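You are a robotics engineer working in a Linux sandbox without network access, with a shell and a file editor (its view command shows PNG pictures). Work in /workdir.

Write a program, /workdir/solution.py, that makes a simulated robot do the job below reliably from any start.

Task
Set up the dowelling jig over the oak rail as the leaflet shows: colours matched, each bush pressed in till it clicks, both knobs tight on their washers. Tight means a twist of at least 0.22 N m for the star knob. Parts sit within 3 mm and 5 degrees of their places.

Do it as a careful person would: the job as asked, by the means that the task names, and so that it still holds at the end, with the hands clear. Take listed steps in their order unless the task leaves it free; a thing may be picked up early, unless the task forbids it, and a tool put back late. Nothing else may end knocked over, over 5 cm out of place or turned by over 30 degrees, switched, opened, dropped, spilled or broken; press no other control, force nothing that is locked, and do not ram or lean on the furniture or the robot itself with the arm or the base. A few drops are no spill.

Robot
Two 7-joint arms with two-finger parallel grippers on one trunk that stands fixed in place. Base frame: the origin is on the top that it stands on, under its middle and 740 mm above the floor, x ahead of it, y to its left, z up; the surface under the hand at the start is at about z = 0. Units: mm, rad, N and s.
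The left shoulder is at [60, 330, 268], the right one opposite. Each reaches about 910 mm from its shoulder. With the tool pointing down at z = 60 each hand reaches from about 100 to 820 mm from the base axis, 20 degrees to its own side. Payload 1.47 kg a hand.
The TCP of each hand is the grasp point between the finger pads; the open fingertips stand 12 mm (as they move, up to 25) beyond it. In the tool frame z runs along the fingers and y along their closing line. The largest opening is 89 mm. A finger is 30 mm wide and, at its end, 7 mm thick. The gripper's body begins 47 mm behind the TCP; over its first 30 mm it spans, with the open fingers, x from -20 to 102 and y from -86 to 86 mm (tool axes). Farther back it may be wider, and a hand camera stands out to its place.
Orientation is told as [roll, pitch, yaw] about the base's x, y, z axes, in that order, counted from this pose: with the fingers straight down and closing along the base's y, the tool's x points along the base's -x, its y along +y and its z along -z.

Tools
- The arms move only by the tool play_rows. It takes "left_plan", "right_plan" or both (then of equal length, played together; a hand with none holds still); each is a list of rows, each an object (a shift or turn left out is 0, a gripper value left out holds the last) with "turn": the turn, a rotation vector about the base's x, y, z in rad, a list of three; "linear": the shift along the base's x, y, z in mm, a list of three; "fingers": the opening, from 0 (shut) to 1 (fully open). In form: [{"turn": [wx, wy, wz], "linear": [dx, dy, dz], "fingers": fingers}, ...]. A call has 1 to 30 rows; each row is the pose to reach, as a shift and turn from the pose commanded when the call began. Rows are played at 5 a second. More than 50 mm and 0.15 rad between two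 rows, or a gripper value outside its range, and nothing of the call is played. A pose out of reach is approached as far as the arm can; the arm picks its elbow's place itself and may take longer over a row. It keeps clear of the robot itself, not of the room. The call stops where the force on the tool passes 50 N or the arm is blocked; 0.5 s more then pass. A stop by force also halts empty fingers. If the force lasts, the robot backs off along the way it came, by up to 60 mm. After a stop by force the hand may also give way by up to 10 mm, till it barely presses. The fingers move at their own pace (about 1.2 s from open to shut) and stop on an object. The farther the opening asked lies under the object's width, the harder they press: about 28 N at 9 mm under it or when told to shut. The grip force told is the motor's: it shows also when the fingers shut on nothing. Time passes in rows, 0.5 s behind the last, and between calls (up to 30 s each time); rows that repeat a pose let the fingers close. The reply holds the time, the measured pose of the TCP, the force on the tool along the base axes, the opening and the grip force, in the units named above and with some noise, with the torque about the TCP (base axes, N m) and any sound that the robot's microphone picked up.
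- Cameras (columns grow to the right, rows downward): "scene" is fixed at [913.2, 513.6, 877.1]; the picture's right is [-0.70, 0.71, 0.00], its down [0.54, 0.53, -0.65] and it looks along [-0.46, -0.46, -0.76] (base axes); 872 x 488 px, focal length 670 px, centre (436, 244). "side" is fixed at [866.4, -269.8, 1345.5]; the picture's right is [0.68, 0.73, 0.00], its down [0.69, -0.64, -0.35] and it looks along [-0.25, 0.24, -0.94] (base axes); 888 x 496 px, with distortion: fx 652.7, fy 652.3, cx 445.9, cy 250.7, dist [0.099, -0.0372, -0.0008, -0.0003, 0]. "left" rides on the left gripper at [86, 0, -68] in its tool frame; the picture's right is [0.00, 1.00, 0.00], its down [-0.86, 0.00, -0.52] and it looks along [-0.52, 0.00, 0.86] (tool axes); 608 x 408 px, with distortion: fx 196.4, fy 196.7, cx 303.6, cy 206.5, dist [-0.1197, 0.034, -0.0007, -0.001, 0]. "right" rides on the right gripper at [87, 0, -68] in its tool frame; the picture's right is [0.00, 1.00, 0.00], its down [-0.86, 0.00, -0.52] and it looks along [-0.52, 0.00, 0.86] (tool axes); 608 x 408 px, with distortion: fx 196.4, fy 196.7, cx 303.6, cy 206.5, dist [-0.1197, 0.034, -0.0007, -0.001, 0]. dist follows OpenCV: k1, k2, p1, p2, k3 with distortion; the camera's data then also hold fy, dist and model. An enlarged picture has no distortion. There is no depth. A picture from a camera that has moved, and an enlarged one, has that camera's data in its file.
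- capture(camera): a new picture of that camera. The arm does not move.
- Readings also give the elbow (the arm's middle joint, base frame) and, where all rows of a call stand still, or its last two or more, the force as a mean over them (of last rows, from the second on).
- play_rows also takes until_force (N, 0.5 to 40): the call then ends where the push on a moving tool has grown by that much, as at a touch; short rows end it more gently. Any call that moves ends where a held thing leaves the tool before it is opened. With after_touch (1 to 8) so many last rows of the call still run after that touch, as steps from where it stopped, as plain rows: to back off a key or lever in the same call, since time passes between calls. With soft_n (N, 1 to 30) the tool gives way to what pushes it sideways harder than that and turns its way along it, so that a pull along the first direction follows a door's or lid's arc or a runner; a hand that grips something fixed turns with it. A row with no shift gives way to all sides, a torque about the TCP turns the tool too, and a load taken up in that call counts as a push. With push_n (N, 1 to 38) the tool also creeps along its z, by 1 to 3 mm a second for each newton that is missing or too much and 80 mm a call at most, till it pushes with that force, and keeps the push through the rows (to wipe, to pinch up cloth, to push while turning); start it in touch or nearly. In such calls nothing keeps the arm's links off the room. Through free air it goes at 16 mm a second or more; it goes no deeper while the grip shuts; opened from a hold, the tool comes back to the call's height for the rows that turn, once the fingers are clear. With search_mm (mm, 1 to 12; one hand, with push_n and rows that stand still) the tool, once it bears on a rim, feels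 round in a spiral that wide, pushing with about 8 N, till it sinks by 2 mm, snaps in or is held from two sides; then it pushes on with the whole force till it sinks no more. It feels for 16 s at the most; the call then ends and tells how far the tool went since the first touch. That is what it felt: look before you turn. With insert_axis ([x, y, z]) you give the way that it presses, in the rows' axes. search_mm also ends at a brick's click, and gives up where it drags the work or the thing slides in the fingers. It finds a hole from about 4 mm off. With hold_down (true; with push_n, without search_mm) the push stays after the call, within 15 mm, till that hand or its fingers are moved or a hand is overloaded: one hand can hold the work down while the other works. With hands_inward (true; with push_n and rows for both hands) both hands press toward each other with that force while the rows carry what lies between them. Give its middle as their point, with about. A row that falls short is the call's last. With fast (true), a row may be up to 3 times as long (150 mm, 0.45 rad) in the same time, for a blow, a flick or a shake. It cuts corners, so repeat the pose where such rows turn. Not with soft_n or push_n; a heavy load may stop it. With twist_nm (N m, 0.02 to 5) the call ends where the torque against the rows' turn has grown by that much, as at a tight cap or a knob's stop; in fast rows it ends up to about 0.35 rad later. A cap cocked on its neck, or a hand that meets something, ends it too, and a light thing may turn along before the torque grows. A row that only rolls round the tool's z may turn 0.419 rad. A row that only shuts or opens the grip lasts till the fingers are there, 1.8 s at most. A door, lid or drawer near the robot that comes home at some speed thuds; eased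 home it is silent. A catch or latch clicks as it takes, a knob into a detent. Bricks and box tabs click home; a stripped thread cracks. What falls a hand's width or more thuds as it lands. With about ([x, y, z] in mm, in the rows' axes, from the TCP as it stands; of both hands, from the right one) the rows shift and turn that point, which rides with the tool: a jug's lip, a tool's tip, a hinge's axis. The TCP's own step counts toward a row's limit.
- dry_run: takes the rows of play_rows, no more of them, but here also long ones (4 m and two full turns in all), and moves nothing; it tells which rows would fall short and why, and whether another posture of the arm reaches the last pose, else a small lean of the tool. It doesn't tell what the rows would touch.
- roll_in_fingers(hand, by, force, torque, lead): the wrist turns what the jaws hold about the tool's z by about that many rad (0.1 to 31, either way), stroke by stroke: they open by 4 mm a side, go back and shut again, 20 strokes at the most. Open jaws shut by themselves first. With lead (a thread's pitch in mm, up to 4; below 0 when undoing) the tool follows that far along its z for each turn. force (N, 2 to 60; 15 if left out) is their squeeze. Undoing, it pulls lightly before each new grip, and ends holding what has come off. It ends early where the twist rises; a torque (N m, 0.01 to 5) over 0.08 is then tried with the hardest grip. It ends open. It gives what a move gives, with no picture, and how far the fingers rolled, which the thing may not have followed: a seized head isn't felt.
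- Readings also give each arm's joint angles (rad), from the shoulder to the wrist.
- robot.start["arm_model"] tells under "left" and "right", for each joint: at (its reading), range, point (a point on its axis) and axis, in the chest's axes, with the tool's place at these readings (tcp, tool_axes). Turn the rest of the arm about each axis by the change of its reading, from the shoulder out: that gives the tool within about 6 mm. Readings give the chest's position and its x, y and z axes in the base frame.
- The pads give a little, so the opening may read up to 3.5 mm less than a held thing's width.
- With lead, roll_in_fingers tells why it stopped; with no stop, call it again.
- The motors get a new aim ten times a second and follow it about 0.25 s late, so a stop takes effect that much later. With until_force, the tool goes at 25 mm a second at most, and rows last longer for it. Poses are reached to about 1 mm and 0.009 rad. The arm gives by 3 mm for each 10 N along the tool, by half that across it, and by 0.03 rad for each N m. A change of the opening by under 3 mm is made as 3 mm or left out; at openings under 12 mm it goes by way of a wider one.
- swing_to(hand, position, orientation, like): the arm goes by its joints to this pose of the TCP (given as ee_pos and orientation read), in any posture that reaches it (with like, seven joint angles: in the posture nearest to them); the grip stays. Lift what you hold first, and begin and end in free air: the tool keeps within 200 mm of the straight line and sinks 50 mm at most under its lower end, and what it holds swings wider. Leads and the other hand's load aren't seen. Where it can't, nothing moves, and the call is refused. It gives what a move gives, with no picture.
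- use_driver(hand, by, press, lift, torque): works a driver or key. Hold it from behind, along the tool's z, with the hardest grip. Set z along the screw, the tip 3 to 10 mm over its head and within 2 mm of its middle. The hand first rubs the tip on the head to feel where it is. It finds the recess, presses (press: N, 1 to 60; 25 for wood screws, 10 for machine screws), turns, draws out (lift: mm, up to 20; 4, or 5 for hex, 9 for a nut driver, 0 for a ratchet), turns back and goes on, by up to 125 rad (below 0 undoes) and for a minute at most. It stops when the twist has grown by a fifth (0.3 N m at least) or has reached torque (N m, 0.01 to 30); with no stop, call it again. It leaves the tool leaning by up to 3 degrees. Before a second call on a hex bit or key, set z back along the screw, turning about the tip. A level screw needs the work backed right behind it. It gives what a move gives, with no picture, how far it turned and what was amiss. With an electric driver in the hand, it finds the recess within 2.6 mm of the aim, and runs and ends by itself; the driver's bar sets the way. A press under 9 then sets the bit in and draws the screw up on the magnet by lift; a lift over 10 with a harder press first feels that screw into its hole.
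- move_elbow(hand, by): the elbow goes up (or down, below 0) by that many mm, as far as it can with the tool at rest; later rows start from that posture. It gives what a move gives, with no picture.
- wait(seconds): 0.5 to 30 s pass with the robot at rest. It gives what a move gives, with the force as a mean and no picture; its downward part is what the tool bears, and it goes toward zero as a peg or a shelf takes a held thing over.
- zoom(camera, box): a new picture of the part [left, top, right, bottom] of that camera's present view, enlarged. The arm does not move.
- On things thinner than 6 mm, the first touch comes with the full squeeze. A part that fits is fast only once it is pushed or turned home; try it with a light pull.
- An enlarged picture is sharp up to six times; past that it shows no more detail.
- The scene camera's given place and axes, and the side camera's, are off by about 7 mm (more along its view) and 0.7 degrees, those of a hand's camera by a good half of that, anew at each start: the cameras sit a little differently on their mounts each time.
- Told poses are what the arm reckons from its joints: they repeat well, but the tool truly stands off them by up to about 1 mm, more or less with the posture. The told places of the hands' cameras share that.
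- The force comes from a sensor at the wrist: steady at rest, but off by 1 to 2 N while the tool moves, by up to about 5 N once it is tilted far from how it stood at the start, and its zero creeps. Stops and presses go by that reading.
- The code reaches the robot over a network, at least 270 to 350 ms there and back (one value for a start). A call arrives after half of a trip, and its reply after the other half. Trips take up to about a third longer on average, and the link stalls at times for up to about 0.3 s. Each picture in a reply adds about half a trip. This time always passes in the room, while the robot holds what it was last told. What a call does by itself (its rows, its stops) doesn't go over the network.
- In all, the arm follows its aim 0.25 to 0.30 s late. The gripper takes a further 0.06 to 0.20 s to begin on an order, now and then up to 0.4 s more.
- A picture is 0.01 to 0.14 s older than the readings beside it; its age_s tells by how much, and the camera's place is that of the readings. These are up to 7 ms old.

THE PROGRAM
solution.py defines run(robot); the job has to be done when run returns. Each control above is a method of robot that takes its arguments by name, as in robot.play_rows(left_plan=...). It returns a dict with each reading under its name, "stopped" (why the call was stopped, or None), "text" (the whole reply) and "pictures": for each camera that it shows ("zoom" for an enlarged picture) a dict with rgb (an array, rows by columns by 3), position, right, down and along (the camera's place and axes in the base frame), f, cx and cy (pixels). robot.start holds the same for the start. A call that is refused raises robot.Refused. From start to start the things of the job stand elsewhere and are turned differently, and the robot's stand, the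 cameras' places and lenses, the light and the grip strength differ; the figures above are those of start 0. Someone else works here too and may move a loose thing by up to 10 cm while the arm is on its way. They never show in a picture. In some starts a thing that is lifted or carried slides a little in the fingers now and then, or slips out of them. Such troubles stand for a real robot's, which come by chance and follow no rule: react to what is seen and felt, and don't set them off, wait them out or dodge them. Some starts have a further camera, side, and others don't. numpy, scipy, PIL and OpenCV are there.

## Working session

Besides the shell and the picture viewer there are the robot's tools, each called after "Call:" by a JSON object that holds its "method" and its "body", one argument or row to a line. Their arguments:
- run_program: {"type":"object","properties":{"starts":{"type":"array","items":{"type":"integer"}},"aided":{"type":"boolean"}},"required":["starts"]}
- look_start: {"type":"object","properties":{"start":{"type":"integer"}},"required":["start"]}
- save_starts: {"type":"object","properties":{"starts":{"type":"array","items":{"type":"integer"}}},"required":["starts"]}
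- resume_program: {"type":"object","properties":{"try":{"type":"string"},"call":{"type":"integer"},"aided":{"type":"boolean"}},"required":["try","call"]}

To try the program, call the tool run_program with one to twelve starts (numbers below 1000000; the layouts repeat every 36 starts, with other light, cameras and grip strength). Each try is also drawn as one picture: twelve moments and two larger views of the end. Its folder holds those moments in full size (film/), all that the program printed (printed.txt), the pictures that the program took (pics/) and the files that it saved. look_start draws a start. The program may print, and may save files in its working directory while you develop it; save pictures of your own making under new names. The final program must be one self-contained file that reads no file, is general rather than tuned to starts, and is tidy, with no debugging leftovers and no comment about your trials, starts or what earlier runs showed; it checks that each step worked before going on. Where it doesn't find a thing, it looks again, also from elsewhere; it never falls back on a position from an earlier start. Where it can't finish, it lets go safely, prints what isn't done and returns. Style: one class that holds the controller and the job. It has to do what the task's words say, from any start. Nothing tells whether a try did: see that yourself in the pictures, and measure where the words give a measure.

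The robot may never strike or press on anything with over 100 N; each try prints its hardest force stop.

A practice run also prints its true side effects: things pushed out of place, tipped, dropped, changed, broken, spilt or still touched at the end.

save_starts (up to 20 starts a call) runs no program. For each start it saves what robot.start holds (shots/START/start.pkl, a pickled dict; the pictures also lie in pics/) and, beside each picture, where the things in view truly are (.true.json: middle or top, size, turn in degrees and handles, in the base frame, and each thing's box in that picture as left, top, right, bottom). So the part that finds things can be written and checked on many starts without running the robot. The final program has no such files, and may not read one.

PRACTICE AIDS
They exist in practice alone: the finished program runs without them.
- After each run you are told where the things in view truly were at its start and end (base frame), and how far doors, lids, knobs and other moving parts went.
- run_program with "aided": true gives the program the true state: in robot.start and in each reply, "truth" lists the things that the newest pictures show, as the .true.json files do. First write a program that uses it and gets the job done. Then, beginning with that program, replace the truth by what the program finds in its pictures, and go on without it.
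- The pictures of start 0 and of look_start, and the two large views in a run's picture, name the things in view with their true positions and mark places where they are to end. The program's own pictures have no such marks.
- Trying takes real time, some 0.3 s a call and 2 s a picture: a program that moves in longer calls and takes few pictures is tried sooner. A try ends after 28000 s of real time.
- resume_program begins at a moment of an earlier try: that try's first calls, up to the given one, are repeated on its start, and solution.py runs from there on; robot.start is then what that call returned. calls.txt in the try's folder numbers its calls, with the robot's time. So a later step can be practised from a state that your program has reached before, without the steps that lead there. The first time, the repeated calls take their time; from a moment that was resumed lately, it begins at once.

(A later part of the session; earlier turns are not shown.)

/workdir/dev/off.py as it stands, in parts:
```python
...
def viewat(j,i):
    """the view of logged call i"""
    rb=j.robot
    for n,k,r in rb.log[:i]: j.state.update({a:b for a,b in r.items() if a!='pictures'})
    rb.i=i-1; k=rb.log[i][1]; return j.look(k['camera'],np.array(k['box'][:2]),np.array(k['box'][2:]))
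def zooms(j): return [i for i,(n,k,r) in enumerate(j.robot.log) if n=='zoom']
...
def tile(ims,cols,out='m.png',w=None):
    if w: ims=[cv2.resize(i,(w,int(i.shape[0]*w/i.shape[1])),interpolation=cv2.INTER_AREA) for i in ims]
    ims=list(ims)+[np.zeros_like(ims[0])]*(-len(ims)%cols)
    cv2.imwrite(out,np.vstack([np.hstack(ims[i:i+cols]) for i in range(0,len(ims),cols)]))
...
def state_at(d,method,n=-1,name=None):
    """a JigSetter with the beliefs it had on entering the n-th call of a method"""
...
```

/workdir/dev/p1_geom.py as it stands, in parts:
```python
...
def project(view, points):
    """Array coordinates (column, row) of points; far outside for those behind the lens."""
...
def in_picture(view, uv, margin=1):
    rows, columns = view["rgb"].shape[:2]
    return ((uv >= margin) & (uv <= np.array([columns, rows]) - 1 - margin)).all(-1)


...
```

```bash
cd /workdir; cat dev/off.py; cat /tmp/t37.py; cat dev/mc.py; cat exp.sh build.sh
```

```text
"""offline helpers: load the program's code and a run's pictures"""
import pickle,time,types,sys,glob,json,os
os.chdir('/workdir')
exec(compile(''.join(open(f).read() for f in sorted(glob.glob('dev/p[1-8]*.py'))),'all','exec'))
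np.set_printoptions(precision=2,suppress=True,linewidth=170)
def loadrun(d):
    log=pickle.load(open(d+'/log.pkl','rb'))
    files=sorted((f for f in glob.glob(d+'/pics/*.png') if not os.path.basename(f).startswith('000')),key=lambda f:int(os.path.basename(f).split('_')[0]))
    it=iter(files)
    for c,p in log[0][2]['pictures'].items(): p['file']=f'{d}/pics/000_{c}.png'
    for n,k,r in log[1:]:
        for c,p in r.get('pictures',{}).items(): p['file']=next(it,None)
    return log
def withrgb(r):
    r=dict(r); r['pictures']={c:dict(p,rgb=cv2.imread(p['file'])[:,:,::-1].copy()) for c,p in r.get('pictures',{}).items()}
    return r
class Replay:
    class Refused(Exception): pass
    def __init__(s,d): s.log=loadrun(d); s.start=withrgb(s.log[0][2]); s.i=0
    def __getattr__(s,name):
        def call(**k):
            s.i+=1; n,kk,r=s.log[s.i]
            assert n==name,(s.i,n,name)
            if 'refused' in r: raise s.Refused(r['refused'])
            return withrgb(r)
        return call
def viewat(j,i):
    """the view of logged call i"""
    rb=j.robot
    for n,k,r in rb.log[:i]: j.state.update({a:b for a,b in r.items() if a!='pictures'})
    rb.i=i-1; k=rb.log[i][1]; return j.look(k['camera'],np.array(k['box'][:2]),np.array(k['box'][2:]))
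def zooms(j): return [i for i,(n,k,r) in enumerate(j.robot.log) if n=='zoom']
NAMES={'grey jig bed':'bed','oak rail':'rail','guide bar':'bar','thick washer':'washer','red drill bush':'red','yellow drill bush':'yellow','blue drill bush':'blue','star knob':'knob','dowelling jig leaflet':'leaflet','bush board':'board','guide bar board':'tray'}
def truths(log,upto=None):
    out=[]
    for n,k,r in log[:upto]:
        for t in r.get('truth') or []:
            if t['name'] in NAMES and not any(a==NAMES[t['name']] and np.linalg.norm(np.array(t['centre'])-b['centre'])<8 for a,b in out): out.append((NAMES[t['name']],t))
    return out
def overlay(view,solids,others=(),scale=1):
    im=np.clip(view['rgb'][:,:,::-1]*125,0,255).astype(np.uint8); im=cv2.resize(im,None,fx=scale,fy=scale)
    if solids:
        P,n,o=edges(view,solids,others)
        for u in project(view,P): cv2.circle(im,(int((u[0]+.5)*scale*16-8),int((u[1]+.5)*scale*16-8)),14,(255,0,255),-1,cv2.LINE_AA,4)
    return im
def tile(ims,cols,out='m.png',w=None):
    if w: ims=[cv2.resize(i,(w,int(i.shape[0]*w/i.shape[1])),interpolation=cv2.INTER_AREA) for i in ims]
    ims=list(ims)+[np.zeros_like(ims[0])]*(-len(ims)%cols)
    cv2.imwrite(out,np.vstack([np.hstack(ims[i:i+cols]) for i in range(0,len(ims),cols)]))
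CENTRE={'bed':33,'board':11,'tray':8.5,'leaflet':133,'knob':-8.1,'red':-5.5,'yellow':-5.5,'blue':-5.5}
def err(name,T,tr):
    c=apply(T,CENTRE.get(kind(name),0)*Z)
    t=min((t for n,t in tr if n==kind(name)),key=lambda t:np.linalg.norm(np.array(t['centre'])-c),default=None)
    if t is None: return name+' ?'
    e=c-t['centre']; s='%s %.1f,%.1f,%.1f'%(name,*e)
    if not MODELS[kind(name)][0]['round']: s+=' y%.1f'%wrapped(np.degrees(heading(T[:3,0]))-t['yaw'],180 if name in('rail',) else 360)
    dt=np.degrees(angle(T[:3,2],Z))-(t.get('tilt') or 0)
    if kind(name) in('washer','rail'): dt=wrapped(dt,180)
    return s+(' t%.0f'%dt if abs(dt)>2.5 else '')
def state_at(d,method,n=-1,name=None):
    """a JigSetter with the beliefs it had on entering the n-th call of a method"""
    j=JigSetter(Replay(d)); sn=pickle.load(open(d+'/snaps.pkl','rb'))
    s=[x for x in sn if x['method']==method and (name is None or any(isinstance(a,str) and a==name for a in x['args']))][n]
    for k in ('things','held','mount','done','active','bare','bench'): setattr(j,k,s[k])
    j.calibrated=set(HANDS); j.snap=s
    for n_,k,r in j.robot.log[:s['i']]: j.state.update({a:b for a,b in r.items() if a!='pictures'})
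    j.next_zooms=[i for i in zooms(j) if i>=s['i']]
    return j
def rect(view,T,xs,ys,z,scale):
    """the plane z of frame T as the view shows it"""
    u,v=np.meshgrid(np.arange(*xs,1/scale),np.arange(*ys,1/scale)[::-1])
    return np.clip(sample(view['rgb'],project(view,apply(T,np.dstack([u,v,u*0+z]))))[:,:,::-1]*115,0,255).astype(np.uint8)
def dimfit(make,x,items,rs=(1.5,1,.7,.5,.4,.3,.3),prior=1.0):
    """fit named dimensions; items = [(views, T, others, spread)], each with its own pose"""
    keys=list(x); x0=np.array([x[k] for k in keys],float); v=x0.copy(); Ts=[it[1] for it in items]
    for reach in rs:
        n=len(keys)+6*len(items); N=np.zeros((n,n)); b=np.zeros(n)
        N[:len(keys),:len(keys)]=np.eye(len(keys))/prior**2; b[:len(keys)]=-(v-x0)/prior**2
        m0=make(dict(zip(keys,v)))
        for q,(views,T0,others,spread) in enumerate(items):
            T=Ts[q]; sl=slice(len(keys)+6*q,len(keys)+6*q+6); P=np.diag(1/np.square(spread))
            N[sl,sl]+=P; b[sl]-=P@np.r_[T[:3,3]-T0[:3,3],turn_vector(T[:3,:3]@T0[:3,:3].T)]
            for view in views:
                sol=placed(m0,T); hid=in_line(view,sol,others+view['own']+view['robot'])
                _,_,owner=edges(view,sol,hid); pts,across,shift,sup=match(view,sol,hid,reach)
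                w=np.sqrt(sup/(1+(shift/reach)**2)/8)/max(.15,.4*reach)
                J=np.zeros((len(pts),n)); J[:,sl]=np.c_[across,np.cross(pts-T[:3,3],across)]
                for c in range(len(keys)):
                    m1=placed(make(dict(zip(keys,v+0.05*np.eye(len(keys))[c]))),T)
                    for i in np.unique(owner):
                        r=owner==i; a,b_=sol[i],m1[i]
                        loc=apply(inverse(a['T']),pts[r])/np.maximum(a['half'],1e-6)*b_['half']
                        J[r,c]=((apply(b_['T'],loc)-pts[r])*across[r]).sum(1)/0.05
                J*=w[:,None]; N+=J.T@J; b+=J.T@(shift*w)
        s=np.linalg.solve(N,b); v+=s[:len(keys)]
        for q in range(len(items)):
            d=s[len(keys)+6*q:][:6]; Ts[q]=pose(Ts[q][:3,3]+d[:3],turn(d[3:])@Ts[q][:3,:3])
    sd=np.sqrt(np.diag(np.linalg.inv(N)))
    print(' '.join('%s=%.2f(%.2f)'%(k,a,e) for k,a,e in zip(keys,v,sd)))
    return dict(zip(keys,v)),Ts
exec(open('/workdir/dev/off.py').read())
j=state_at('runs/024_start30','plan',-1); j.active='left'
name='red'; start=j.things[name]; model=j.model(name); corners=corners_of(model,start); centre=start[:3,3]
pts,m=hand_points(0,True); fingers=hand_model(0)[:2]+hand_model(0)[4:6]
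res=[]
for az in range(75,181,15):
  way=turn(np.radians(az)*Z)@X; side=np.cross(Z,way)
  for aside in(0,-8,8,-14,14):
    for spin in (0,np.pi/2):
      for lean,laz in [(0,0)]+[(l,a) for l in(0.35,0.7) for a in(90,135,180,225,270)]:
        R=turn(np.cross(Z,turn(np.radians(laz)*Z)@way)*lean)@turn((heading(way)+np.pi/2+spin)*Z)@DOWN
        tip=corners_of(fingers,pose(R=R)); low=tip[tip[:,2]<tip[:,2].min()+14]
        for z in (3,12):
            p=centre+aside*side+(((corners-centre)@way).min()-4)*way
            mid=finger_tip(0)*R[:,2]
            p=p-(low@way).max()*way-(mid@side)*side; p[2]=z-tip[:,2].min()
            T=pose(p,R); r=[99,99]
            for d in (0*Z,12*Z,30*Z,22*way):
                at=apply(T,pts)[None]+d
                r=np.minimum(r,[clearance(at,m,j.scene(name))[0],clearance(at,np.minimum(m,2),j.bases())[0]])
            res.append((r.min(),r,az,aside,spin,lean,laz,z,T))
res.sort(key=lambda b:-b[0])
n=0
for b in res:
    if b[0]<0 or n>30: break
    cs=[j.arm_cost(h,name,spun(b[-1],2),np.zeros(2),0,None)[1].min() for h in HANDS]
    if np.isfinite(cs).any(): n+=1; print(b[1].round(1),*np.round(b[2:8],2),np.round(cs,1))
print(sum(b[0]>=0 for b in res),len(res))
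for b in res[:16]:
    out=[]
    for h in HANDS:
        tools=spun(b[-1],2); hov=np.array([shifted(t,HOVER*Z) for t in tools]); obst=j.obstacles(h,name)
        seeds=[j.seeds(h,hov,s,r) for s,r in ((0,0),(1,0),(-1,0),(1,-2.6),(-1,2.6),(0.3,-2.6),(-0.3,2.6))]
        Q,ok=j.solve(h,np.tile(hov,(7,1,1)),np.vstack(seeds))
        E_,ok2=j.solve(h,np.tile(tools,(7,1,1)),Q); g=ok&ok2
        if g.any():
            p,mm=hand_points(0,False); body=p[:,2]<-45
            a=j.room(h,Q[g],obst,*j.swept_points(0)); c=j.room(h,E_[g],obst,p[body],mm[body]*0); k=np.minimum(a,c).argmax()
            out.append('%s %d %.0f %.0f'%(h,g.sum(),a[k],c[k]))
        else: out.append(h+' unreach')
    print(b[1].round(1),*np.round(b[2:8],2),out)
"""planner check on the true layouts; lying parts get a random heading"""
exec(open('/workdir/dev/off.py').read())
class Fake:
    def __init__(s,st): s.start=st
def layout(s,rng):
    st=pickle.load(open(f'shots/{s}/start.pkl','rb')); j=JigSetter(Fake(st)); seen=[]
    for f in glob.glob(f'shots/{s}/**/*.true.json',recursive=True):
        d=json.load(open(f)); d=d if isinstance(d,list) else d.get('things',d)
        for t in d:
            if t['name'] in NAMES and not any(t['name']==u['name'] and t['centre']==u['centre'] for u in seen): seen.append(t)
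    for t in seen:
        n=NAMES[t['name']]; tilt=np.radians(t.get('tilt') or 0); R=turn(np.radians(t['yaw'])*Z)
        if n in('washer','knob'): n+=' 2' if n+' 1' in j.things else ' 1'
        if is_round(n): R=turn(rng.uniform(0,7)*Z)@turn(tilt*Y)@turn((np.pi/6 if 1<tilt<2 else 0)*Z)
        c=np.array(t['centre'],float)
        if n in('bar','rail') and tilt>0.03:
            sc=[x for u in seen if NAMES[u['name']]=='tray' for x in placed(MODELS['tray'],pose((*u['centre'][:2],0),turn(np.radians(u['yaw'])*Z)))]
            P=surface(MODELS[n][0],4); Rs=[R@turn(tilt*(turn(a*Z)@X)) for a in np.arange(24)*np.pi/12]
            R=Rs[np.argmax(clearance(np.array([P@r.T+c for r in Rs]),np.zeros(len(P)),sc))]
        j.things[n]=pose(c-R@(CENTRE.get(kind(n),0)*Z),R)
    yaw=heading(j.things['leaflet'][:3,0]) if 'leaflet' in j.things else 0
    if 'leaflet' in j.things: j.things['leaflet']=level(j.things['leaflet'])
    P=np.array([T[:2,3] for T in j.things.values()])
    hull=cv2.convexHull(np.rint((np.vstack([P+d for d in((70,70),(-70,70),(70,-70),(-70,-70))])-GRID[0,0])/CELL).astype(np.int32)[:,::-1].copy())
    j.bench=cv2.fillConvexPoly(np.zeros(GRID.shape[:2],np.uint8),hull,1); j.bare=j.bench.copy()
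    for x in TRUNK+j.columns(): blank(j.bench,x,16)
    return j
def chain(j,name):
    out=[]
    for _ in range(6):
        try: r=j.plan(name)
        except RuntimeError as e: return out+['FAIL']
        j.active=r['hand']; g=r['goal']; tl=angle(g[:3,2],Z)
        if 'shift' in r: out.append('PUSH'); j.things[name]=g; continue
        o=r['hand'][0].upper()+('h' if r['final'] else '%.0f'%np.degrees(tl))
        if r['cost']>3.5: o+='(%.0f)'%r['cost']
        out.append(o)
        if r['final']: return out
        j.things[name]=toppled(name,g) if 0.5<tl<2.2 else shifted(g,-lowest(MODELS[kind(name)],g)*Z)
    return out+['LOOP']
if __name__=='__main__':
  for s in map(int,sys.argv[2:]):
    j=layout(s,np.random.default_rng(int(sys.argv[1]))); t=time.time(); line=[]
    for name in PARTS:
        if name in j.things:
            c=chain(j,name); j.things[name]=j.things['bed']@home(name)
            try:
                if kind(name)=='knob':
                    st=j.strokes(name)[3]
                    if st<3: c.append('stroke%.0f'%np.degrees(st))
            except RuntimeError: c.append('NOSTROKE')
            if len(c)>1 or len(c[0])>2: line.append(name+':'+'>'.join(c))
            del j.things[name]
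        j.done.append(name)
    print(s,'%.0fs'%(time.time()-t),' '.join(line),[n for n in('leaflet','board','tray') if n not in j.things] or '',flush=True)
#!/bin/bash
# exp.sh file : dev build whose job is experiment(rec) from the file
cd /workdir; ./build.sh dev >/dev/null; cat dev/resume.py $1 >> solution.py; echo '_inner_run = experiment' >> solution.py; python3 -m py_compile solution.py
#!/bin/bash
# ./build.sh            final program
# ./build.sh dev [x]    with the recorder; x = extra file of methods that override the job's
cd /workdir
cat dev/p[1-8]*.py $2 dev/p9_run.py > solution.py
[ "$1" = dev ] && cat dev/rec.py >> solution.py
python3 -m py_compile solution.py && wc -l solution.py
```

```bash
cd /workdir; cat dev/p4_seeing.py; sed -n 1,200p dev/p1_geom.py
```

```text
    # -------------------------------------------------------------- seeing

    @staticmethod
    def optics(picture):
        axes = Rotation.from_matrix(np.c_[picture["right"], picture["down"], picture["along"]]).as_matrix()
        return dict(told=pose(picture["position"], axes), dist=picture.get("dist"),
                    f=np.array([picture["f"], picture.get("fy", picture["f"])]),
                    centre=np.array([picture["cx"], picture["cy"]]) - 0.5)

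    def read_lens(self, hand):
        """A hand camera's optics, its place on the tool, and the gains that give the bench its colour."""
        pictures = self.state.get("pictures", {})
        picture = pictures.get(hand) or self.call("capture", camera=hand)["pictures"][hand]
        rgb = picture["rgb"].reshape(-1, 3).astype(np.float32)
        green = (rgb[:, 1] > 1.12 * rgb[:, 0]) & (rgb[:, 1] > 1.05 * rgb[:, 2]) & (rgb[:, 1] > 40)
        lens = self.optics(picture)
        return dict(lens, on_tool=inverse(self.tool(hand)) @ lens["told"], size=picture["rgb"].shape[1::-1],
                    gain=np.float32([0.77, 1, 0.885]) / np.median(rgb[green] if green.any() else rgb, 0))

    def look(self, hand, low, high):
        """An enlarged picture of a box of the camera's view, with all that is needed to measure in it."""
        size = np.array(self.lens[hand]["size"])
        half = np.clip(((np.array(high) - low) / size).max(), 0.17, 1) * size / 2
        middle = np.clip((np.array(high) + low) / 2, half, size - half)
        box = np.r_[middle - half, middle + half].round().astype(int).tolist()
        picture = self.call("zoom", camera=hand, box=box)["pictures"]["zoom"]
        view, other = self.optics(picture), HANDS[hand == "left"]
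        own = [s for s in placed(hand_model(self.opening(hand)), self.tool(hand)) if not s.get("lens")]
        return dict(view, T=view["told"] @ self.mount[hand], hand=hand, tool=self.tool(hand),
                    rgb=cv2.GaussianBlur(picture["rgb"] * self.lens[hand]["gain"], (0, 0), 0.7),
                    doubt=0.3 if hand in self.calibrated else 2.0,
                    own=own + placed(self.load(hand), self.tool(hand)), fingers=own,
                    robot=self.columns() + self.robot_solids(other, self.joints(other), self.opening(other)))

    def close_up(self, hand, corners, pad):
        """A picture of what lies between the corners and up to `pad` mm round them."""
        lens = self.lens[hand]
        eye = self.tool(hand) @ lens["on_tool"] @ self.mount[hand]
        uv = project(dict(lens, T=eye), corners)
        pad *= lens["f"] / max((corners.mean(0) - eye[:3, 3]) @ eye[:3, 2], 20)
        return self.look(hand, np.clip(uv.min(0) - pad, 0, lens["size"]), np.clip(uv.max(0) + pad, 0, lens["size"]))

    def overview(self, attempt):
        """Pictures of the whole bench from high above, from other places at each attempt."""
        views = []
        for hand in HANDS:
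            self.rise(hand, TALLEST + 70)
        for hand, side in zip(HANDS, (1, -1)):
            for x, y in ((280, 220), (560, 360), (680, 90)):
                spot = np.array([x + 50 * (attempt % 2), side * (y + 70 * ((attempt + 1) % 3 - 1)), 400])
                targets = np.array([pose(spot - back * X, turn(yaw * Z) @ turn(0.15 * Y) @ DOWN)
                                    for back in (0, 50) for yaw in (0, 0.3, -0.3)])
                Q, cost = self.postures(hand, targets, self.obstacles(hand), FULL_OPENING, self.held[hand])
                best = np.argmin(cost + np.arange(len(cost)))
                if np.isfinite(cost[best]):
                    self.travel(hand, Q[best], targets[best])
                    size = np.array(self.lens[hand]["size"])
                    views += [self.look(hand, size * (u, v), size * (u + 0.5, v + 0.5))
                              for u in (0.03, 0.47) for v in (0, 0.35)]
        return views

    def vantages(self, point, far, count, hands=HANDS):
        """Take a hand's camera to places from which it sees a point from different sides; yields the hand."""
        tours = []
        for hand in hands:
            eye = self.lens[hand]["on_tool"] @ self.mount[hand]
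            choices = list(itertools.product(np.arange(12) * np.pi / 6, (-0.4, -0.1, 0.2, 0.8), (1, 1.45)))
            turns = [turn(yaw * Z) @ turn(tilt * Y) @ DOWN for yaw, tilt, _ in choices]
            ranges = far * np.array(choices)[:, 2]
            targets = np.array([pose(point - R @ apply(eye, d * unit(Z - 0.12 * Y)), R) for R, d in zip(turns, ranges)])
            obstacles = self.obstacles(hand)
            cost = self.postures(hand, targets, obstacles, self.opening(hand), self.held[hand])[1]
            cost += 2.5 * ranges / far + 4 * bool(self.held[hand])
            sights = unit((targets @ eye)[:, :3, 3] - point)
            cost += 3 * ramp(np.arccos(sights[:, 2]), 0.55, 1.1) + 9 * (targets[:, 2, 3] < 105)
            for s in obstacles + self.columns():
                if s["corners"][:, 2].max() > 90:
                    cost[trace(s, point, sights, 12) < ranges] += 6
            chosen, total = [], 0.0 if hand == self.active else 1.5
            for _ in range(count):
                best = cost.argmin()
                chosen, total = chosen + [targets[best]], total + cost[best]
                cost += 5 * ramp(np.arccos(np.clip(sights @ sights[best], -1, 1)), 0.75, 0.1)
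            tours.append((total, hand, chosen))
        total, hand, chosen = min(tours, key=lambda tour: tour[0])
        if not np.isfinite(total):
            raise RuntimeError("no camera can get a close look")
        for target in chosen:
            Q, cost = self.postures(hand, target[None], self.obstacles(hand), self.opening(hand), self.held[hand])
            if np.isfinite(cost[0]):
                self.travel(hand, Q[0], target)
                yield hand

    def calibrate(self, hand):
        """Find how the camera really sits on the hand, from its views of the fingers and of the bed."""
        bed, shots = self.things["bed"], []
        self.set_fingers(hand, 40)
        for _ in self.vantages(apply(bed, PLATE_TOP * Z), 290, 3, [hand]):
            fingers = placed(hand_model(self.opening(hand))[:8], self.tool(hand))
            shots.append((self.close_up(hand, corners_of([s for s in fingers if s["paint"]]), 8), fingers))
            shots.append((self.close_up(hand, corners_of(MODELS["bed"], bed), 20), None))
        prior, gone = np.diag(1 / np.square([12, 12, 0.4, 0.001, 0.001, 0.05] + [3.5] * 3 + [0.006] * 3)), np.zeros(12)
        for reach in (7, 6, 5, 4, 3, 2.2, 1.5, 1, 0.7, 0.5, 0.4, 0.4):
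            normal, pull = prior.copy(), -prior @ gone
            for view, fingers in shots:
                view.update(T=view["told"] @ self.mount[hand], doubt=0.2 if fingers else 0.6)
                R, eye, solids = view["T"][:3, :3], view["T"][:3, 3], fingers or placed(MODELS["bed"], bed)
                others = [] if fingers else in_line(view, solids, view["own"] + view["robot"] + self.scene("bed"))
                J, misfit = equations(view, solids, others, reach * (0.7 if fingers else 1), eye)
                of_bed = np.c_[J[:, :3], J[:, 3:] + np.cross(eye - bed[:3, 3], J[:, :3])] * (fingers is None)
                J = np.c_[of_bed, -J[:, :3] @ R, -J[:, 3:] @ R]
                normal, pull = normal + J.T @ J, pull + J.T @ misfit
            step = np.linalg.solve(normal, pull)
            bed, gone = pose(bed[:3, 3] + step[:3], turn(step[3:6]) @ bed[:3, :3]), gone + step
            self.mount[hand] = self.mount[hand] @ pose(step[6:9], turn(step[9:]))
        self.calibrated.add(hand)
        self.things["bed"] = level(bed)

    # ------------------------------------------------------------- finding

    def paint_maps(self, views):
        """A function that gives the bench's map of a paint, less what the known things account for."""
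        leaflet = placed(MODELS["leaflet"][:1], self.things["leaflet"]) if "leaflet" in self.things else []
        for view in views:
            view["T"] = view["told"] @ self.mount[view["hand"]]
            view["sight"] = sight_map(view, view["own"] + view["robot"] + TRUNK + leaflet)

        def maps(paint, height):
            image = paint_map(views, paint, height)
            for name, T in self.things.items():
                for s in placed(self.model(name), T):
                    if name == "leaflet" or s["paint"] in (paint, *RIVALS.get(paint, ())):
                        blank(image, s, 4 + 0.4 * abs(s["corners"][:, 2].max() - height) * (name != "leaflet"))
            return image

        return maps

    def map_bench(self, views):
        """Where the bench top is bare, and how far it extends."""
        self.bare = (self.paint_maps(views)("green", 0) > 0.5).astype(np.uint8)
        _, labels, stats, _ = cv2.connectedComponentsWithStats(
            cv2.morphologyEx(self.bare, cv2.MORPH_OPEN, np.ones((5, 5))))
        top = np.isin(labels, 1 + np.flatnonzero(stats[1:, cv2.CC_STAT_AREA] > 1500)).astype(np.uint8)
        if not top.any():
            raise RuntimeError("the bench top isn't seen")
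        self.bench = cv2.fillConvexPoly(top, cv2.convexHull(cv2.findNonZero(top)), 1)
        for s in TRUNK + self.columns():
            blank(self.bench, s, 16)

    def missing(self):
        """The parts whose whereabouts aren't known."""
        known = [*self.things, *self.done, *(load[0] for load in self.held.values() if load)]
        return [name for name in PARTS if name not in known]

    def find_large(self, name, views, guesses=()):
        """Find one of the large things in the overview; tells whether it is there."""
        model, loose = self.model(name), name in ("rail", "bar")
        self.things.pop(name, None)
        heights = {"rail": [16], "bar": [6, 22]}.get(name, [0])
        seen = sightings(model, heights, self.paint_maps(views), self.bench, 3)
        starts = [T for score, T in seen if score > max(0.3, 0.8 * seen[0][0])]
        if name == "board":
            starts = [T @ pose(R=turn(k * np.pi / 2 * Z)) for T in starts[:1] for k in range(4)]
        spread = (12, 12, 6, 0.2, 0.2, 0.1) if loose else (12, 12, 0.5, 0.001, 0.001, 0.1)
        fits = [fit(model, T, views, self.scene(), spread, WIDE[:-2]) for T in [*starts, *guesses]]
        T, score = max(fits, key=lambda f: f[1], default=(None, 0))
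        if score > 0.25:
            self.things[name] = T
        return name in self.things

    def find_round(self, spots):
        """Look at (kinds, point) spots from close by, and tell which part is there and how it lies."""
        found = []
        while spots:
            near = [np.linalg.norm(p - spots[0][1]) < 150 for _, p in spots]
            group, spots = [s for s, n in zip(spots, near) if n], [s for s, n in zip(spots, near) if not n]
            shots = [[self.close_up(hand, p[None], 38) for _, p in group]
                     for hand in self.vantages(np.mean([p for _, p in group], 0), 260, 2)]
            for (kinds, p), pair in zip(group, zip(*shots)):
                fits = [(*fit_round(MODELS[k], p, pair, self.scene()), k) for k in kinds]
                found.append(max(fits, key=lambda f: f[1]))
        for T, score, k in sorted(found, key=lambda f: -f[1]):
            free = [name for name in self.missing() if kind(name) == k]
            taken = [self.things[name][:3, 3] for name in self.things if is_round(name)]
            if free and score > 0.45 and all(np.linalg.norm(p - T[:3, 3]) > 9 for p in taken):
                self.things[free[0]] = T

    def spot_round(self, views, extra):
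        """Where the overview shows something like the round parts that are still missing."""
        missing, spots = [kind(name) for name in self.missing()], []
        for kinds in (["red"], ["blue"], ["yellow", "washer"], ["knob"]):
            wanted = sum(k in kinds for k in missing)
            if wanted:
                seen = sightings(MODELS[kinds[-1]], (4, 16, 28), self.paint_maps(views), self.bench, wanted + extra)
                spots += [(kinds, T[:3, 3]) for _, T in seen]
        return spots

    def survey(self):
        """Find everything anew."""
        self.surveys += 1
        views = self.overview(self.surveys - 1)
        before, self.things = self.things, {}
        self.map_bench(views)
        if not all(self.find_large(name, views) for name in ("leaflet", "bed")):
            self.things = before
            raise RuntimeError("the bed or the leaflet isn't found")
        for hand in sorted(set(HANDS) - self.calibrated, key=lambda hand: hand != self.active):
            self.calibrate(hand)
        for view in views:
            view["doubt"] = 0.8
        guesses = {name: [T] for name, T in before.items()}
        for name in self.missing()[:bool(before)]:
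            guesses.setdefault(name, []).append(self.things["bed"] @ home(name))
        guesses["leaflet"] = [self.things["leaflet"]]
        for name in ("leaflet", "board", "rail", "bar", "tray"):
            if name not in PARTS or name in self.missing():
                self.find_large(name, views, guesses.get(name, ()))
        self.things.setdefault("leaflet", guesses["leaflet"][0])
        self.find_round(self.spot_round(views, 0))
        self.find_round(self.spot_round(views, 2) + [([kind(name)], T[:3, 3]) for name in self.missing()
                                                     if is_round(name) for T in guesses.get(name, ())])

    def examine(self, name):
        """Measure a thing anew from two sides, near where it should be.

        Outlines tell a small tilt poorly, so a part over its place counts as level unless it looks clearly otherwise.
        """
        guess, model, scene = self.things[name], self.model(name), self.scene(name)
        far, pad, corners = (220, 42, guess[None, :3, 3]) if is_round(name) else (270, 25, corners_of(model, guess))
        views = [self.close_up(hand, corners, pad) for hand in self.vantages(guess[:3, 3], far, 2)]
        starts = spun(guess, 18)[:3] if kind(name) == "knob" else [guess]
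        spread = (6, 6, 0.6, 0.002, 0.002, 0.1) if name == "bed" else (6, 6, 5, 0.15, 0.15, 0.2)
        fits = [fit(model, start, views, scene, spread, reaches) for start in starts for reaches in (NARROW, WIDE)]
        if is_round(name) and max(score for _, score in fits) < 0.75:
            fits.append(fit_round(model, guess[:3, 3], views, scene))
        if name != "bed" and self.over_home(name):
            seat = apply(self.things["bed"], home(name)[:3, 3])
            for start, z in itertools.product(starts, (seat[2], guess[2, 3])):
                T, score = fit(model, shifted(level(start), (*seat[:2], z) - start[:3, 3] * (1, 1, 0)), views, scene,
                               (2, 2, 3, 0.01, 0.01, 0.2), NARROW[2:])
                fits.append((T, 1.1 * score))
        T, score = max(fits, key=lambda f: f[1])
        if score < 0.45:
            raise RuntimeError(f"the {name} isn't where it was")
        self.things[name] = level(T) if name == "bed" else T

    def glance(self, hand, name, spread):
        """Measure a thing anew in one picture from where the hand is; tells whether it is still about there.

        A thing that such a picture has missed, and that closer looks then found unmoved, counts as there.
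        """
        before, model = self.things[name], self.model(name)
        view = self.close_up(hand, corners_of(model, before), 14)
        T, score = fit(model, before, [view], self.scene(name), spread, NARROW)
        unmoved = np.linalg.norm(self.unseen.pop(name, np.inf) - before[:3, 3]) < 2.5
        if score < 0.5 or np.linalg.norm(T[:3, 3] - before[:3, 3]) > 5:
            if not unmoved:
                self.unseen[name] = before[:3, 3]
            return unmoved
        self.things[name] = level(T) if name == "bed" else T
        return True

    def measure_held(self, hand):
        """Find how the part really sits between the fingers; tells whether it is seen there."""
        (name, expected), tool, scene = self.held[hand], self.tool(hand), self.scene()
        model, axes, expected = self.model(name), tool[:3, :3], shifted(expected, -expected[1, 3] * Y)
        view = self.close_up(hand, corners_of(model, tool @ expected), 12)
        views = [dict(view, own=view["fingers"])]
        spread = (4, 0.25, 4, 0.012, 0.15, 0.03 if is_round(name) else 0.008)
        fits = [fit(model, tool @ expected, views, scene, spread, NARROW[skip:], axes) for skip in (3, 0)]
        if max(score for _, score in fits) < 0.7:
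            starts = [tool @ pose(shift) @ pose(expected[:3, 3], turn(lean * Y) @ expected[:3, :3])
                      for shift in (-7 * X, 7 * X, 6 * Z) for lean in ((-0.4, 0, 0.4) if is_round(name) else (0,))]
            fits += [fit(model, start, views, scene, spread, WIDE, axes) for start in starts]
        T, score = max(fits, key=lambda f: f[1] + 0.02 * (f is fits[0]))
        if score > 0.35:
            self.held[hand] = name, inverse(tool) @ T
        return score > 0.35
"""Set up the dowelling jig: rail, guide bar, three bushes, two washers, two knobs.

Every thing is a small model of boxes and cylinders. The same models serve to
find the things in the pictures, to measure them in the fingers and to keep
the arms clear of them. Units are mm, rad and N; poses are 4 x 4 matrices.
"""
import functools
import itertools

import cv2
import numpy as np
from scipy.sparse.csgraph import dijkstra
from scipy.spatial.transform import Rotation

X, Y, Z = np.eye(3)
DOWN = np.diag([-1.0, 1.0, -1.0])
HANDS = ("left", "right")


# ---------------------------------------------------------------- geometry

def turn(vector):
    return Rotation.from_rotvec(vector).as_matrix()


def turn_vector(R):
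    return Rotation.from_matrix(R).as_rotvec()


def unit(v):
    return v / np.maximum(np.linalg.norm(v, axis=-1, keepdims=True), 1e-9)


def pose(p=(0, 0, 0), R=np.eye(3)):
    T = np.eye(4)
    T[:3, :3], T[:3, 3] = R, p
    return T


def inverse(T):
    return pose(-T[:3, :3].T @ T[:3, 3], T[:3, :3].T)


def apply(T, points):
    return np.asarray(points) @ T[:3, :3].T + T[:3, 3]


def shifted(T, shift):
    return pose(T[:3, 3] + shift, T[:3, :3])


def between(A, B, share):
    """The pose that lies a share of the way from A to B."""
    spin = turn_vector(B[:3, :3] @ A[:3, :3].T)
    return pose(A[:3, 3] + share * (B - A)[:3, 3], turn(share * spin) @ A[:3, :3])


def level(T):
    """A pose set flat on the bench."""
    return pose(T[:3, 3] * (1, 1, 0), turn(heading(T[:3, 0]) * Z))


def angle(a, b):
    return float(np.arccos(np.clip(unit(a) @ unit(b), -1, 1)))


def align(a, b):
    """The least turn that takes direction a to direction b."""
    axis = np.cross(a, b)
    if np.linalg.norm(axis) < 1e-6:
        axis = np.cross(a, X if abs(a[0]) < 0.9 else Y)
    return turn(unit(axis) * angle(a, b))


def heading(v):
    return float(np.arctan2(v[1], v[0]))


def wrapped(a, period=2 * np.pi):
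    return (a + period / 2) % period - period / 2


def ramp(x, low, high):
    return np.clip((x - low) / (high - low), 0, 1)


def box(paint, x, y, z, frame=np.eye(4), **extra):
    """A solid that spans the given (from, to) ranges of a frame."""
    ends = np.array([x, y, z], float)
    half = np.abs(ends[:, 1] - ends[:, 0]) / 2
    corners = np.array(list(itertools.product((-1, 1), repeat=3))) * half
    T = frame @ pose(ends.mean(1))
    return dict(paint=paint, T=T, half=half, round=0, corners=apply(T, corners), **extra)


def cylinder(paint, radius, z, at=(0, 0), **extra):
    half = np.array([radius, radius, abs(z[1] - z[0]) / 2])
    a = np.arange(48) * np.pi / 24
    corners = np.vstack([np.c_[np.cos(a), np.sin(a), np.full(48, s)] for s in (-1, 1)]) * half
    T = pose([*at, np.mean(z)])
    return dict(paint=paint, T=T, half=half, round=2, corners=apply(T, corners), **extra)


def ball(centre, radius):
    return dict(box(None, *[(c - radius, c + radius) for c in centre]), round=3)


def placed(solids, T):
    return [dict(s, T=T @ s["T"], corners=apply(T, s["corners"])) for s in solids]


def corners_of(solids, T=np.eye(4)):
    return apply(T, np.vstack([s["corners"] for s in solids]))


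def lowest(solids, T):
    return float(corners_of(solids, T)[:, 2].min())


def distance(solid, points):
    """Signed distance of points from a solid."""
    p = solid["T"][:3, :3].T @ (points - solid["T"][:3, 3]).reshape(-1, 3).T
    k = max(solid["round"], 1)
    p[k - 1] = np.sqrt((p[:k] ** 2).sum(0))
    p = np.abs(p[k - 1:]) - solid["half"][k - 1:, None]
    return (np.sqrt((np.maximum(p, 0) ** 2).sum(0)) + np.minimum(p.max(0), 0)).reshape(points.shape[:-1])


def clearance(points, margins, solids, floor=0.0):
    """For each set of points, the least room (up to 20 mm) that is left beyond their margins."""
    room = points[..., 2] - floor
    low, high = points.min((0, 1)), points.max((0, 1))
    for s in solids:
        near = margins.max() + 20
        a, b = s["corners"].min(0) - near, s["corners"].max(0) + near
        if (a < high).all() and (b > low).all():
            inside = np.ones(room.shape, bool)
            for i in range(3):
                inside &= (points[..., i] > a[i]) & (points[..., i] < b[i])
            room[inside] = np.minimum(room[inside], distance(s, points[inside]) - s.get("margin", 0))
    return np.minimum((room - margins).min(1), 20)


def surface(solid, spacing):
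    """Points on a solid's surface."""
    steps = [np.linspace(-1, 1, int(np.ceil(2 * h / spacing)) + 1 + (h < 1e-6)) for h in solid["half"]]
    p = np.array(list(itertools.product(*steps)))
    p = p[np.abs(p).max(1) == 1]
    if solid["round"]:
        p[:, :2] = unit(p[:, :2]) * np.abs(p[:, :2]).max(1, keepdims=True)
    return apply(solid["T"], p * solid["half"])


def trace(solid, origin, rays, grow=0.0):
    """How far along each ray it enters the solid; infinite where it misses."""
    R, half = solid["T"][:3, :3], np.maximum(solid["half"] + grow, 1e-3)
    o, d, k = (origin - solid["T"][:3, 3]) @ R, R.T @ rays.T + 1e-12, solid["round"]
    middle, width = -o[:, None] / d, half[:, None] / np.abs(d)
    near, far = (middle - width).max(0), (middle + width).min(0)
    if k:
        a, b = (d[:k] ** 2).sum(0), o[:k] @ d[:k]
        root = b * b - a * (o[:k] @ o[:k] - half[0] ** 2)
        width = np.sqrt(np.maximum(root, 0))
        near = np.maximum(near, (-b - width) / a)
        far = np.where(root > 0, np.minimum(far, (-b + width) / a), -np.inf)
    return np.where((near <= far) & (far > 0), near, np.inf)


# ---------------------------------------------------------------- pictures

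def project(view, points):
    """Array coordinates (column, row) of points; far outside for those behind the lens."""
    p = (np.asarray(points) - view["T"][:3, 3]) @ view["T"][:3, :3]
    depth = np.maximum(p[..., 2], 1e-3)
    x, y = np.clip(p[..., 0] / depth, -4, 4), np.clip(p[..., 1] / depth, -4, 4)
    if view["dist"] is not None:
        k1, k2, p1, p2, _ = view["dist"]
        r = np.minimum(x * x + y * y, 4.5)
        s = 1 + k1 * r + k2 * r * r
        x, y = (x * s + 2 * p1 * x * y + p2 * (r + 2 * x * x),
                y * s + p1 * (r + 2 * y * y) + 2 * p2 * x * y)
    uv = np.stack([x, y], -1) * view["f"] + view["centre"]
    return np.where(p[..., 2:] > 5, uv, -1e4)


def in_picture(view, uv, margin=1):
    rows, columns = view["rgb"].shape[:2]
    return ((uv >= margin) & (uv <= np.array([columns, rows]) - 1 - margin)).all(-1)


def rays_through(view, uv):
    flat = (np.asarray(uv, float).reshape(-1, 2) - view["centre"]) / view["f"]
    return unit(np.c_[flat, np.ones(len(flat))]) @ view["T"][:3, :3].T


def sample(image, uv):
    """Interpolated values of an image on a two-dimensional grid of coordinates."""
    return cv2.remap(image, uv.astype(np.float32), None, cv2.INTER_LINEAR, borderMode=cv2.BORDER_REPLICATE)
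```

```bash
cd /workdir; ls runs/028_start27 runs/028_start27/film; ls runs/028_start27/pics | tail -30; tail -30 runs/028_start27/out.txt | cut -c1-220
```

```text
runs/028_start27:
calls.txt
film
film.png
log.pkl
out.txt
pics
printed.txt
snaps.pkl
solution.py

runs/028_start27/film:
00_0s.png
01_29s.png
02_59s.png
03_107s.png
04_143s.png
05_180s.png
06_225s.png
07_283s.png
08_355s.png
09_524s.png
10_656s.png
11_810s.png
430_zoom.json
430_zoom.png
431_zoom.json
431_zoom.png
432_zoom.json
432_zoom.png
435_zoom.json
435_zoom.png
436_zoom.json
436_zoom.png
438_zoom.json
438_zoom.png
439_zoom.json
439_zoom.png
441_zoom.json
441_zoom.png
442_zoom.json
442_zoom.png
443_zoom.json
443_zoom.png
444_zoom.json
444_zoom.png
446_zoom.json
446_zoom.png
447_zoom.json
447_zoom.png
448_zoom.json
448_zoom.png
449_zoom.json
449_zoom.png
157 306s !! travel the right arm stopped short: stopped (right hand): the held thing left the tool; the commanded pose is now the measured one
157 306s PRINT Setback: the right arm stopped short: stopped (right hand): the held thing left the tool; the commanded pose is now the measured one.
159 310s back_off 
198 371s survey bed(355,-200,0 t0) leaflet(512,51,3 t0) board(580,-367,1 t0) tray(201,32,0 t0) knob 1(684,-351,30 t0) washer 1(546,-338,20 t1) knob 2(584,-259,29 t1) washer 2(610,-400,19 t6) blue(443,-373,17 t1) yellow(6
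198 371s !! plan the fingers can't get at the yellow
198 371s PRINT Setback: the fingers can't get at the yellow.
199 387s back_off 
240 462s survey bed(356,-200,0 t0) leaflet(513,51,3 t0) board(581,-367,1 t0) tray(202,32,0 t0) washer 1(546,-337,19 t1) knob 1(683,-351,30 t1) washer 2(610,-400,19 t2) blue(443,-372,17 t2) knob 2(584,-260,30 t0) yellow(6
240 462s !! plan the fingers can't get at the yellow
240 462s PRINT Setback: the fingers can't get at the yellow.
241 474s back_off 
280 540s survey bed(356,-200,1 t0) leaflet(513,52,3 t0) board(580,-367,1 t0) tray(201,32,-0 t0) washer 1(546,-338,20 t0) knob 1(683,-351,29 t1) blue(443,-373,17 t1) washer 2(610,-400,19 t2) knob 2(583,-259,29 t1) yellow(
280 540s !! plan the fingers can't get at the yellow
280 540s PRINT Setback: the fingers can't get at the yellow.
281 557s back_off 
322 623s survey bed(356,-200,1 t0) leaflet(513,51,4 t0) board(580,-367,1 t0) tray(201,32,0 t0) blue(443,-372,17 t1) washer 1(546,-337,19 t1) knob 1(683,-351,30 t1) knob 2(584,-259,29 t1) washer 2(610,-400,19 t2) yellow(6
322 623s !! plan the fingers can't get at the yellow
322 623s PRINT Setback: the fingers can't get at the yellow.
323 640s back_off 
362 706s survey bed(356,-200,0 t0) leaflet(512,51,3 t0) board(580,-367,0 t0) tray(201,32,-0 t0) knob 1(584,-259,30 t1) washer 1(546,-338,20 t2) knob 2(683,-351,30 t1) blue(443,-373,17 t1) washer 2(610,-400,19 t3) yellow(
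362 706s !! plan the fingers can't get at the yellow
362 706s PRINT Setback: the fingers can't get at the yellow.
363 722s back_off 
402 792s survey bed(355,-200,0 t0) leaflet(512,51,3 t0) board(580,-367,1 t0) tray(201,32,0 t0) washer 1(546,-338,20 t2) knob 1(683,-351,29 t1) washer 2(610,-400,18 t2) knob 2(584,-259,30 t1) blue(443,-373,17 t1) yellow(6
402 792s !! plan the fingers can't get at the yellow
402 792s PRINT Setback: the fingers can't get at the yellow.
403 807s back_off 
404 810s back_off 
404 810s PRINT Not done: the yellow isn't fixed in its place; the blue isn't fixed in its place; the washer 1 isn't fixed in its place; the washer 2 isn't fixed in its place; the knob 1 isn't fixed in its place; the knob
404 810s END cpu 194
```

```bash
cd /workdir; cat > /tmp/t41.py <<'E'
exec(open('/workdir/dev/off.py').read())
j=state_at('runs/028_start27','plan',-1)
p=j.things['yellow'][:3,3]; ims=[]
for i in zooms(j):
    if i<360 or i>402: continue
    v=viewat(j,i); uv=project(v,p[None])[0]; d=np.linalg.norm(v['T'][:3,3]-p)
    sc=v['f'][0]/d
    if in_picture(v,uv[None],20)[0]:
        r=int(70*sc); im=np.clip(v['rgb'][:,:,::-1]*125,0,255).astype(np.uint8)
        M=np.array([[400/(2*r),0,200-uv[0]*400/(2*r)],[0,400/(2*r),200-uv[1]*400/(2*r)]])
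        ims.append((sc,cv2.warpAffine(im,M,(400,400))))
ims.sort(key=lambda x:-x[0]); print([round(s,1) for s,_ in ims]); tile([i for _,i in ims[:3]],3)
E
python3 /tmp/t41.py
```

```text
[np.float64(4.5), np.float64(4.2), np.float64(4.1), np.float64(3.9), np.float64(3.8), np.float64(0.7), np.float64(0.7), np.float64(0.6), np.float64(0.4)]
```

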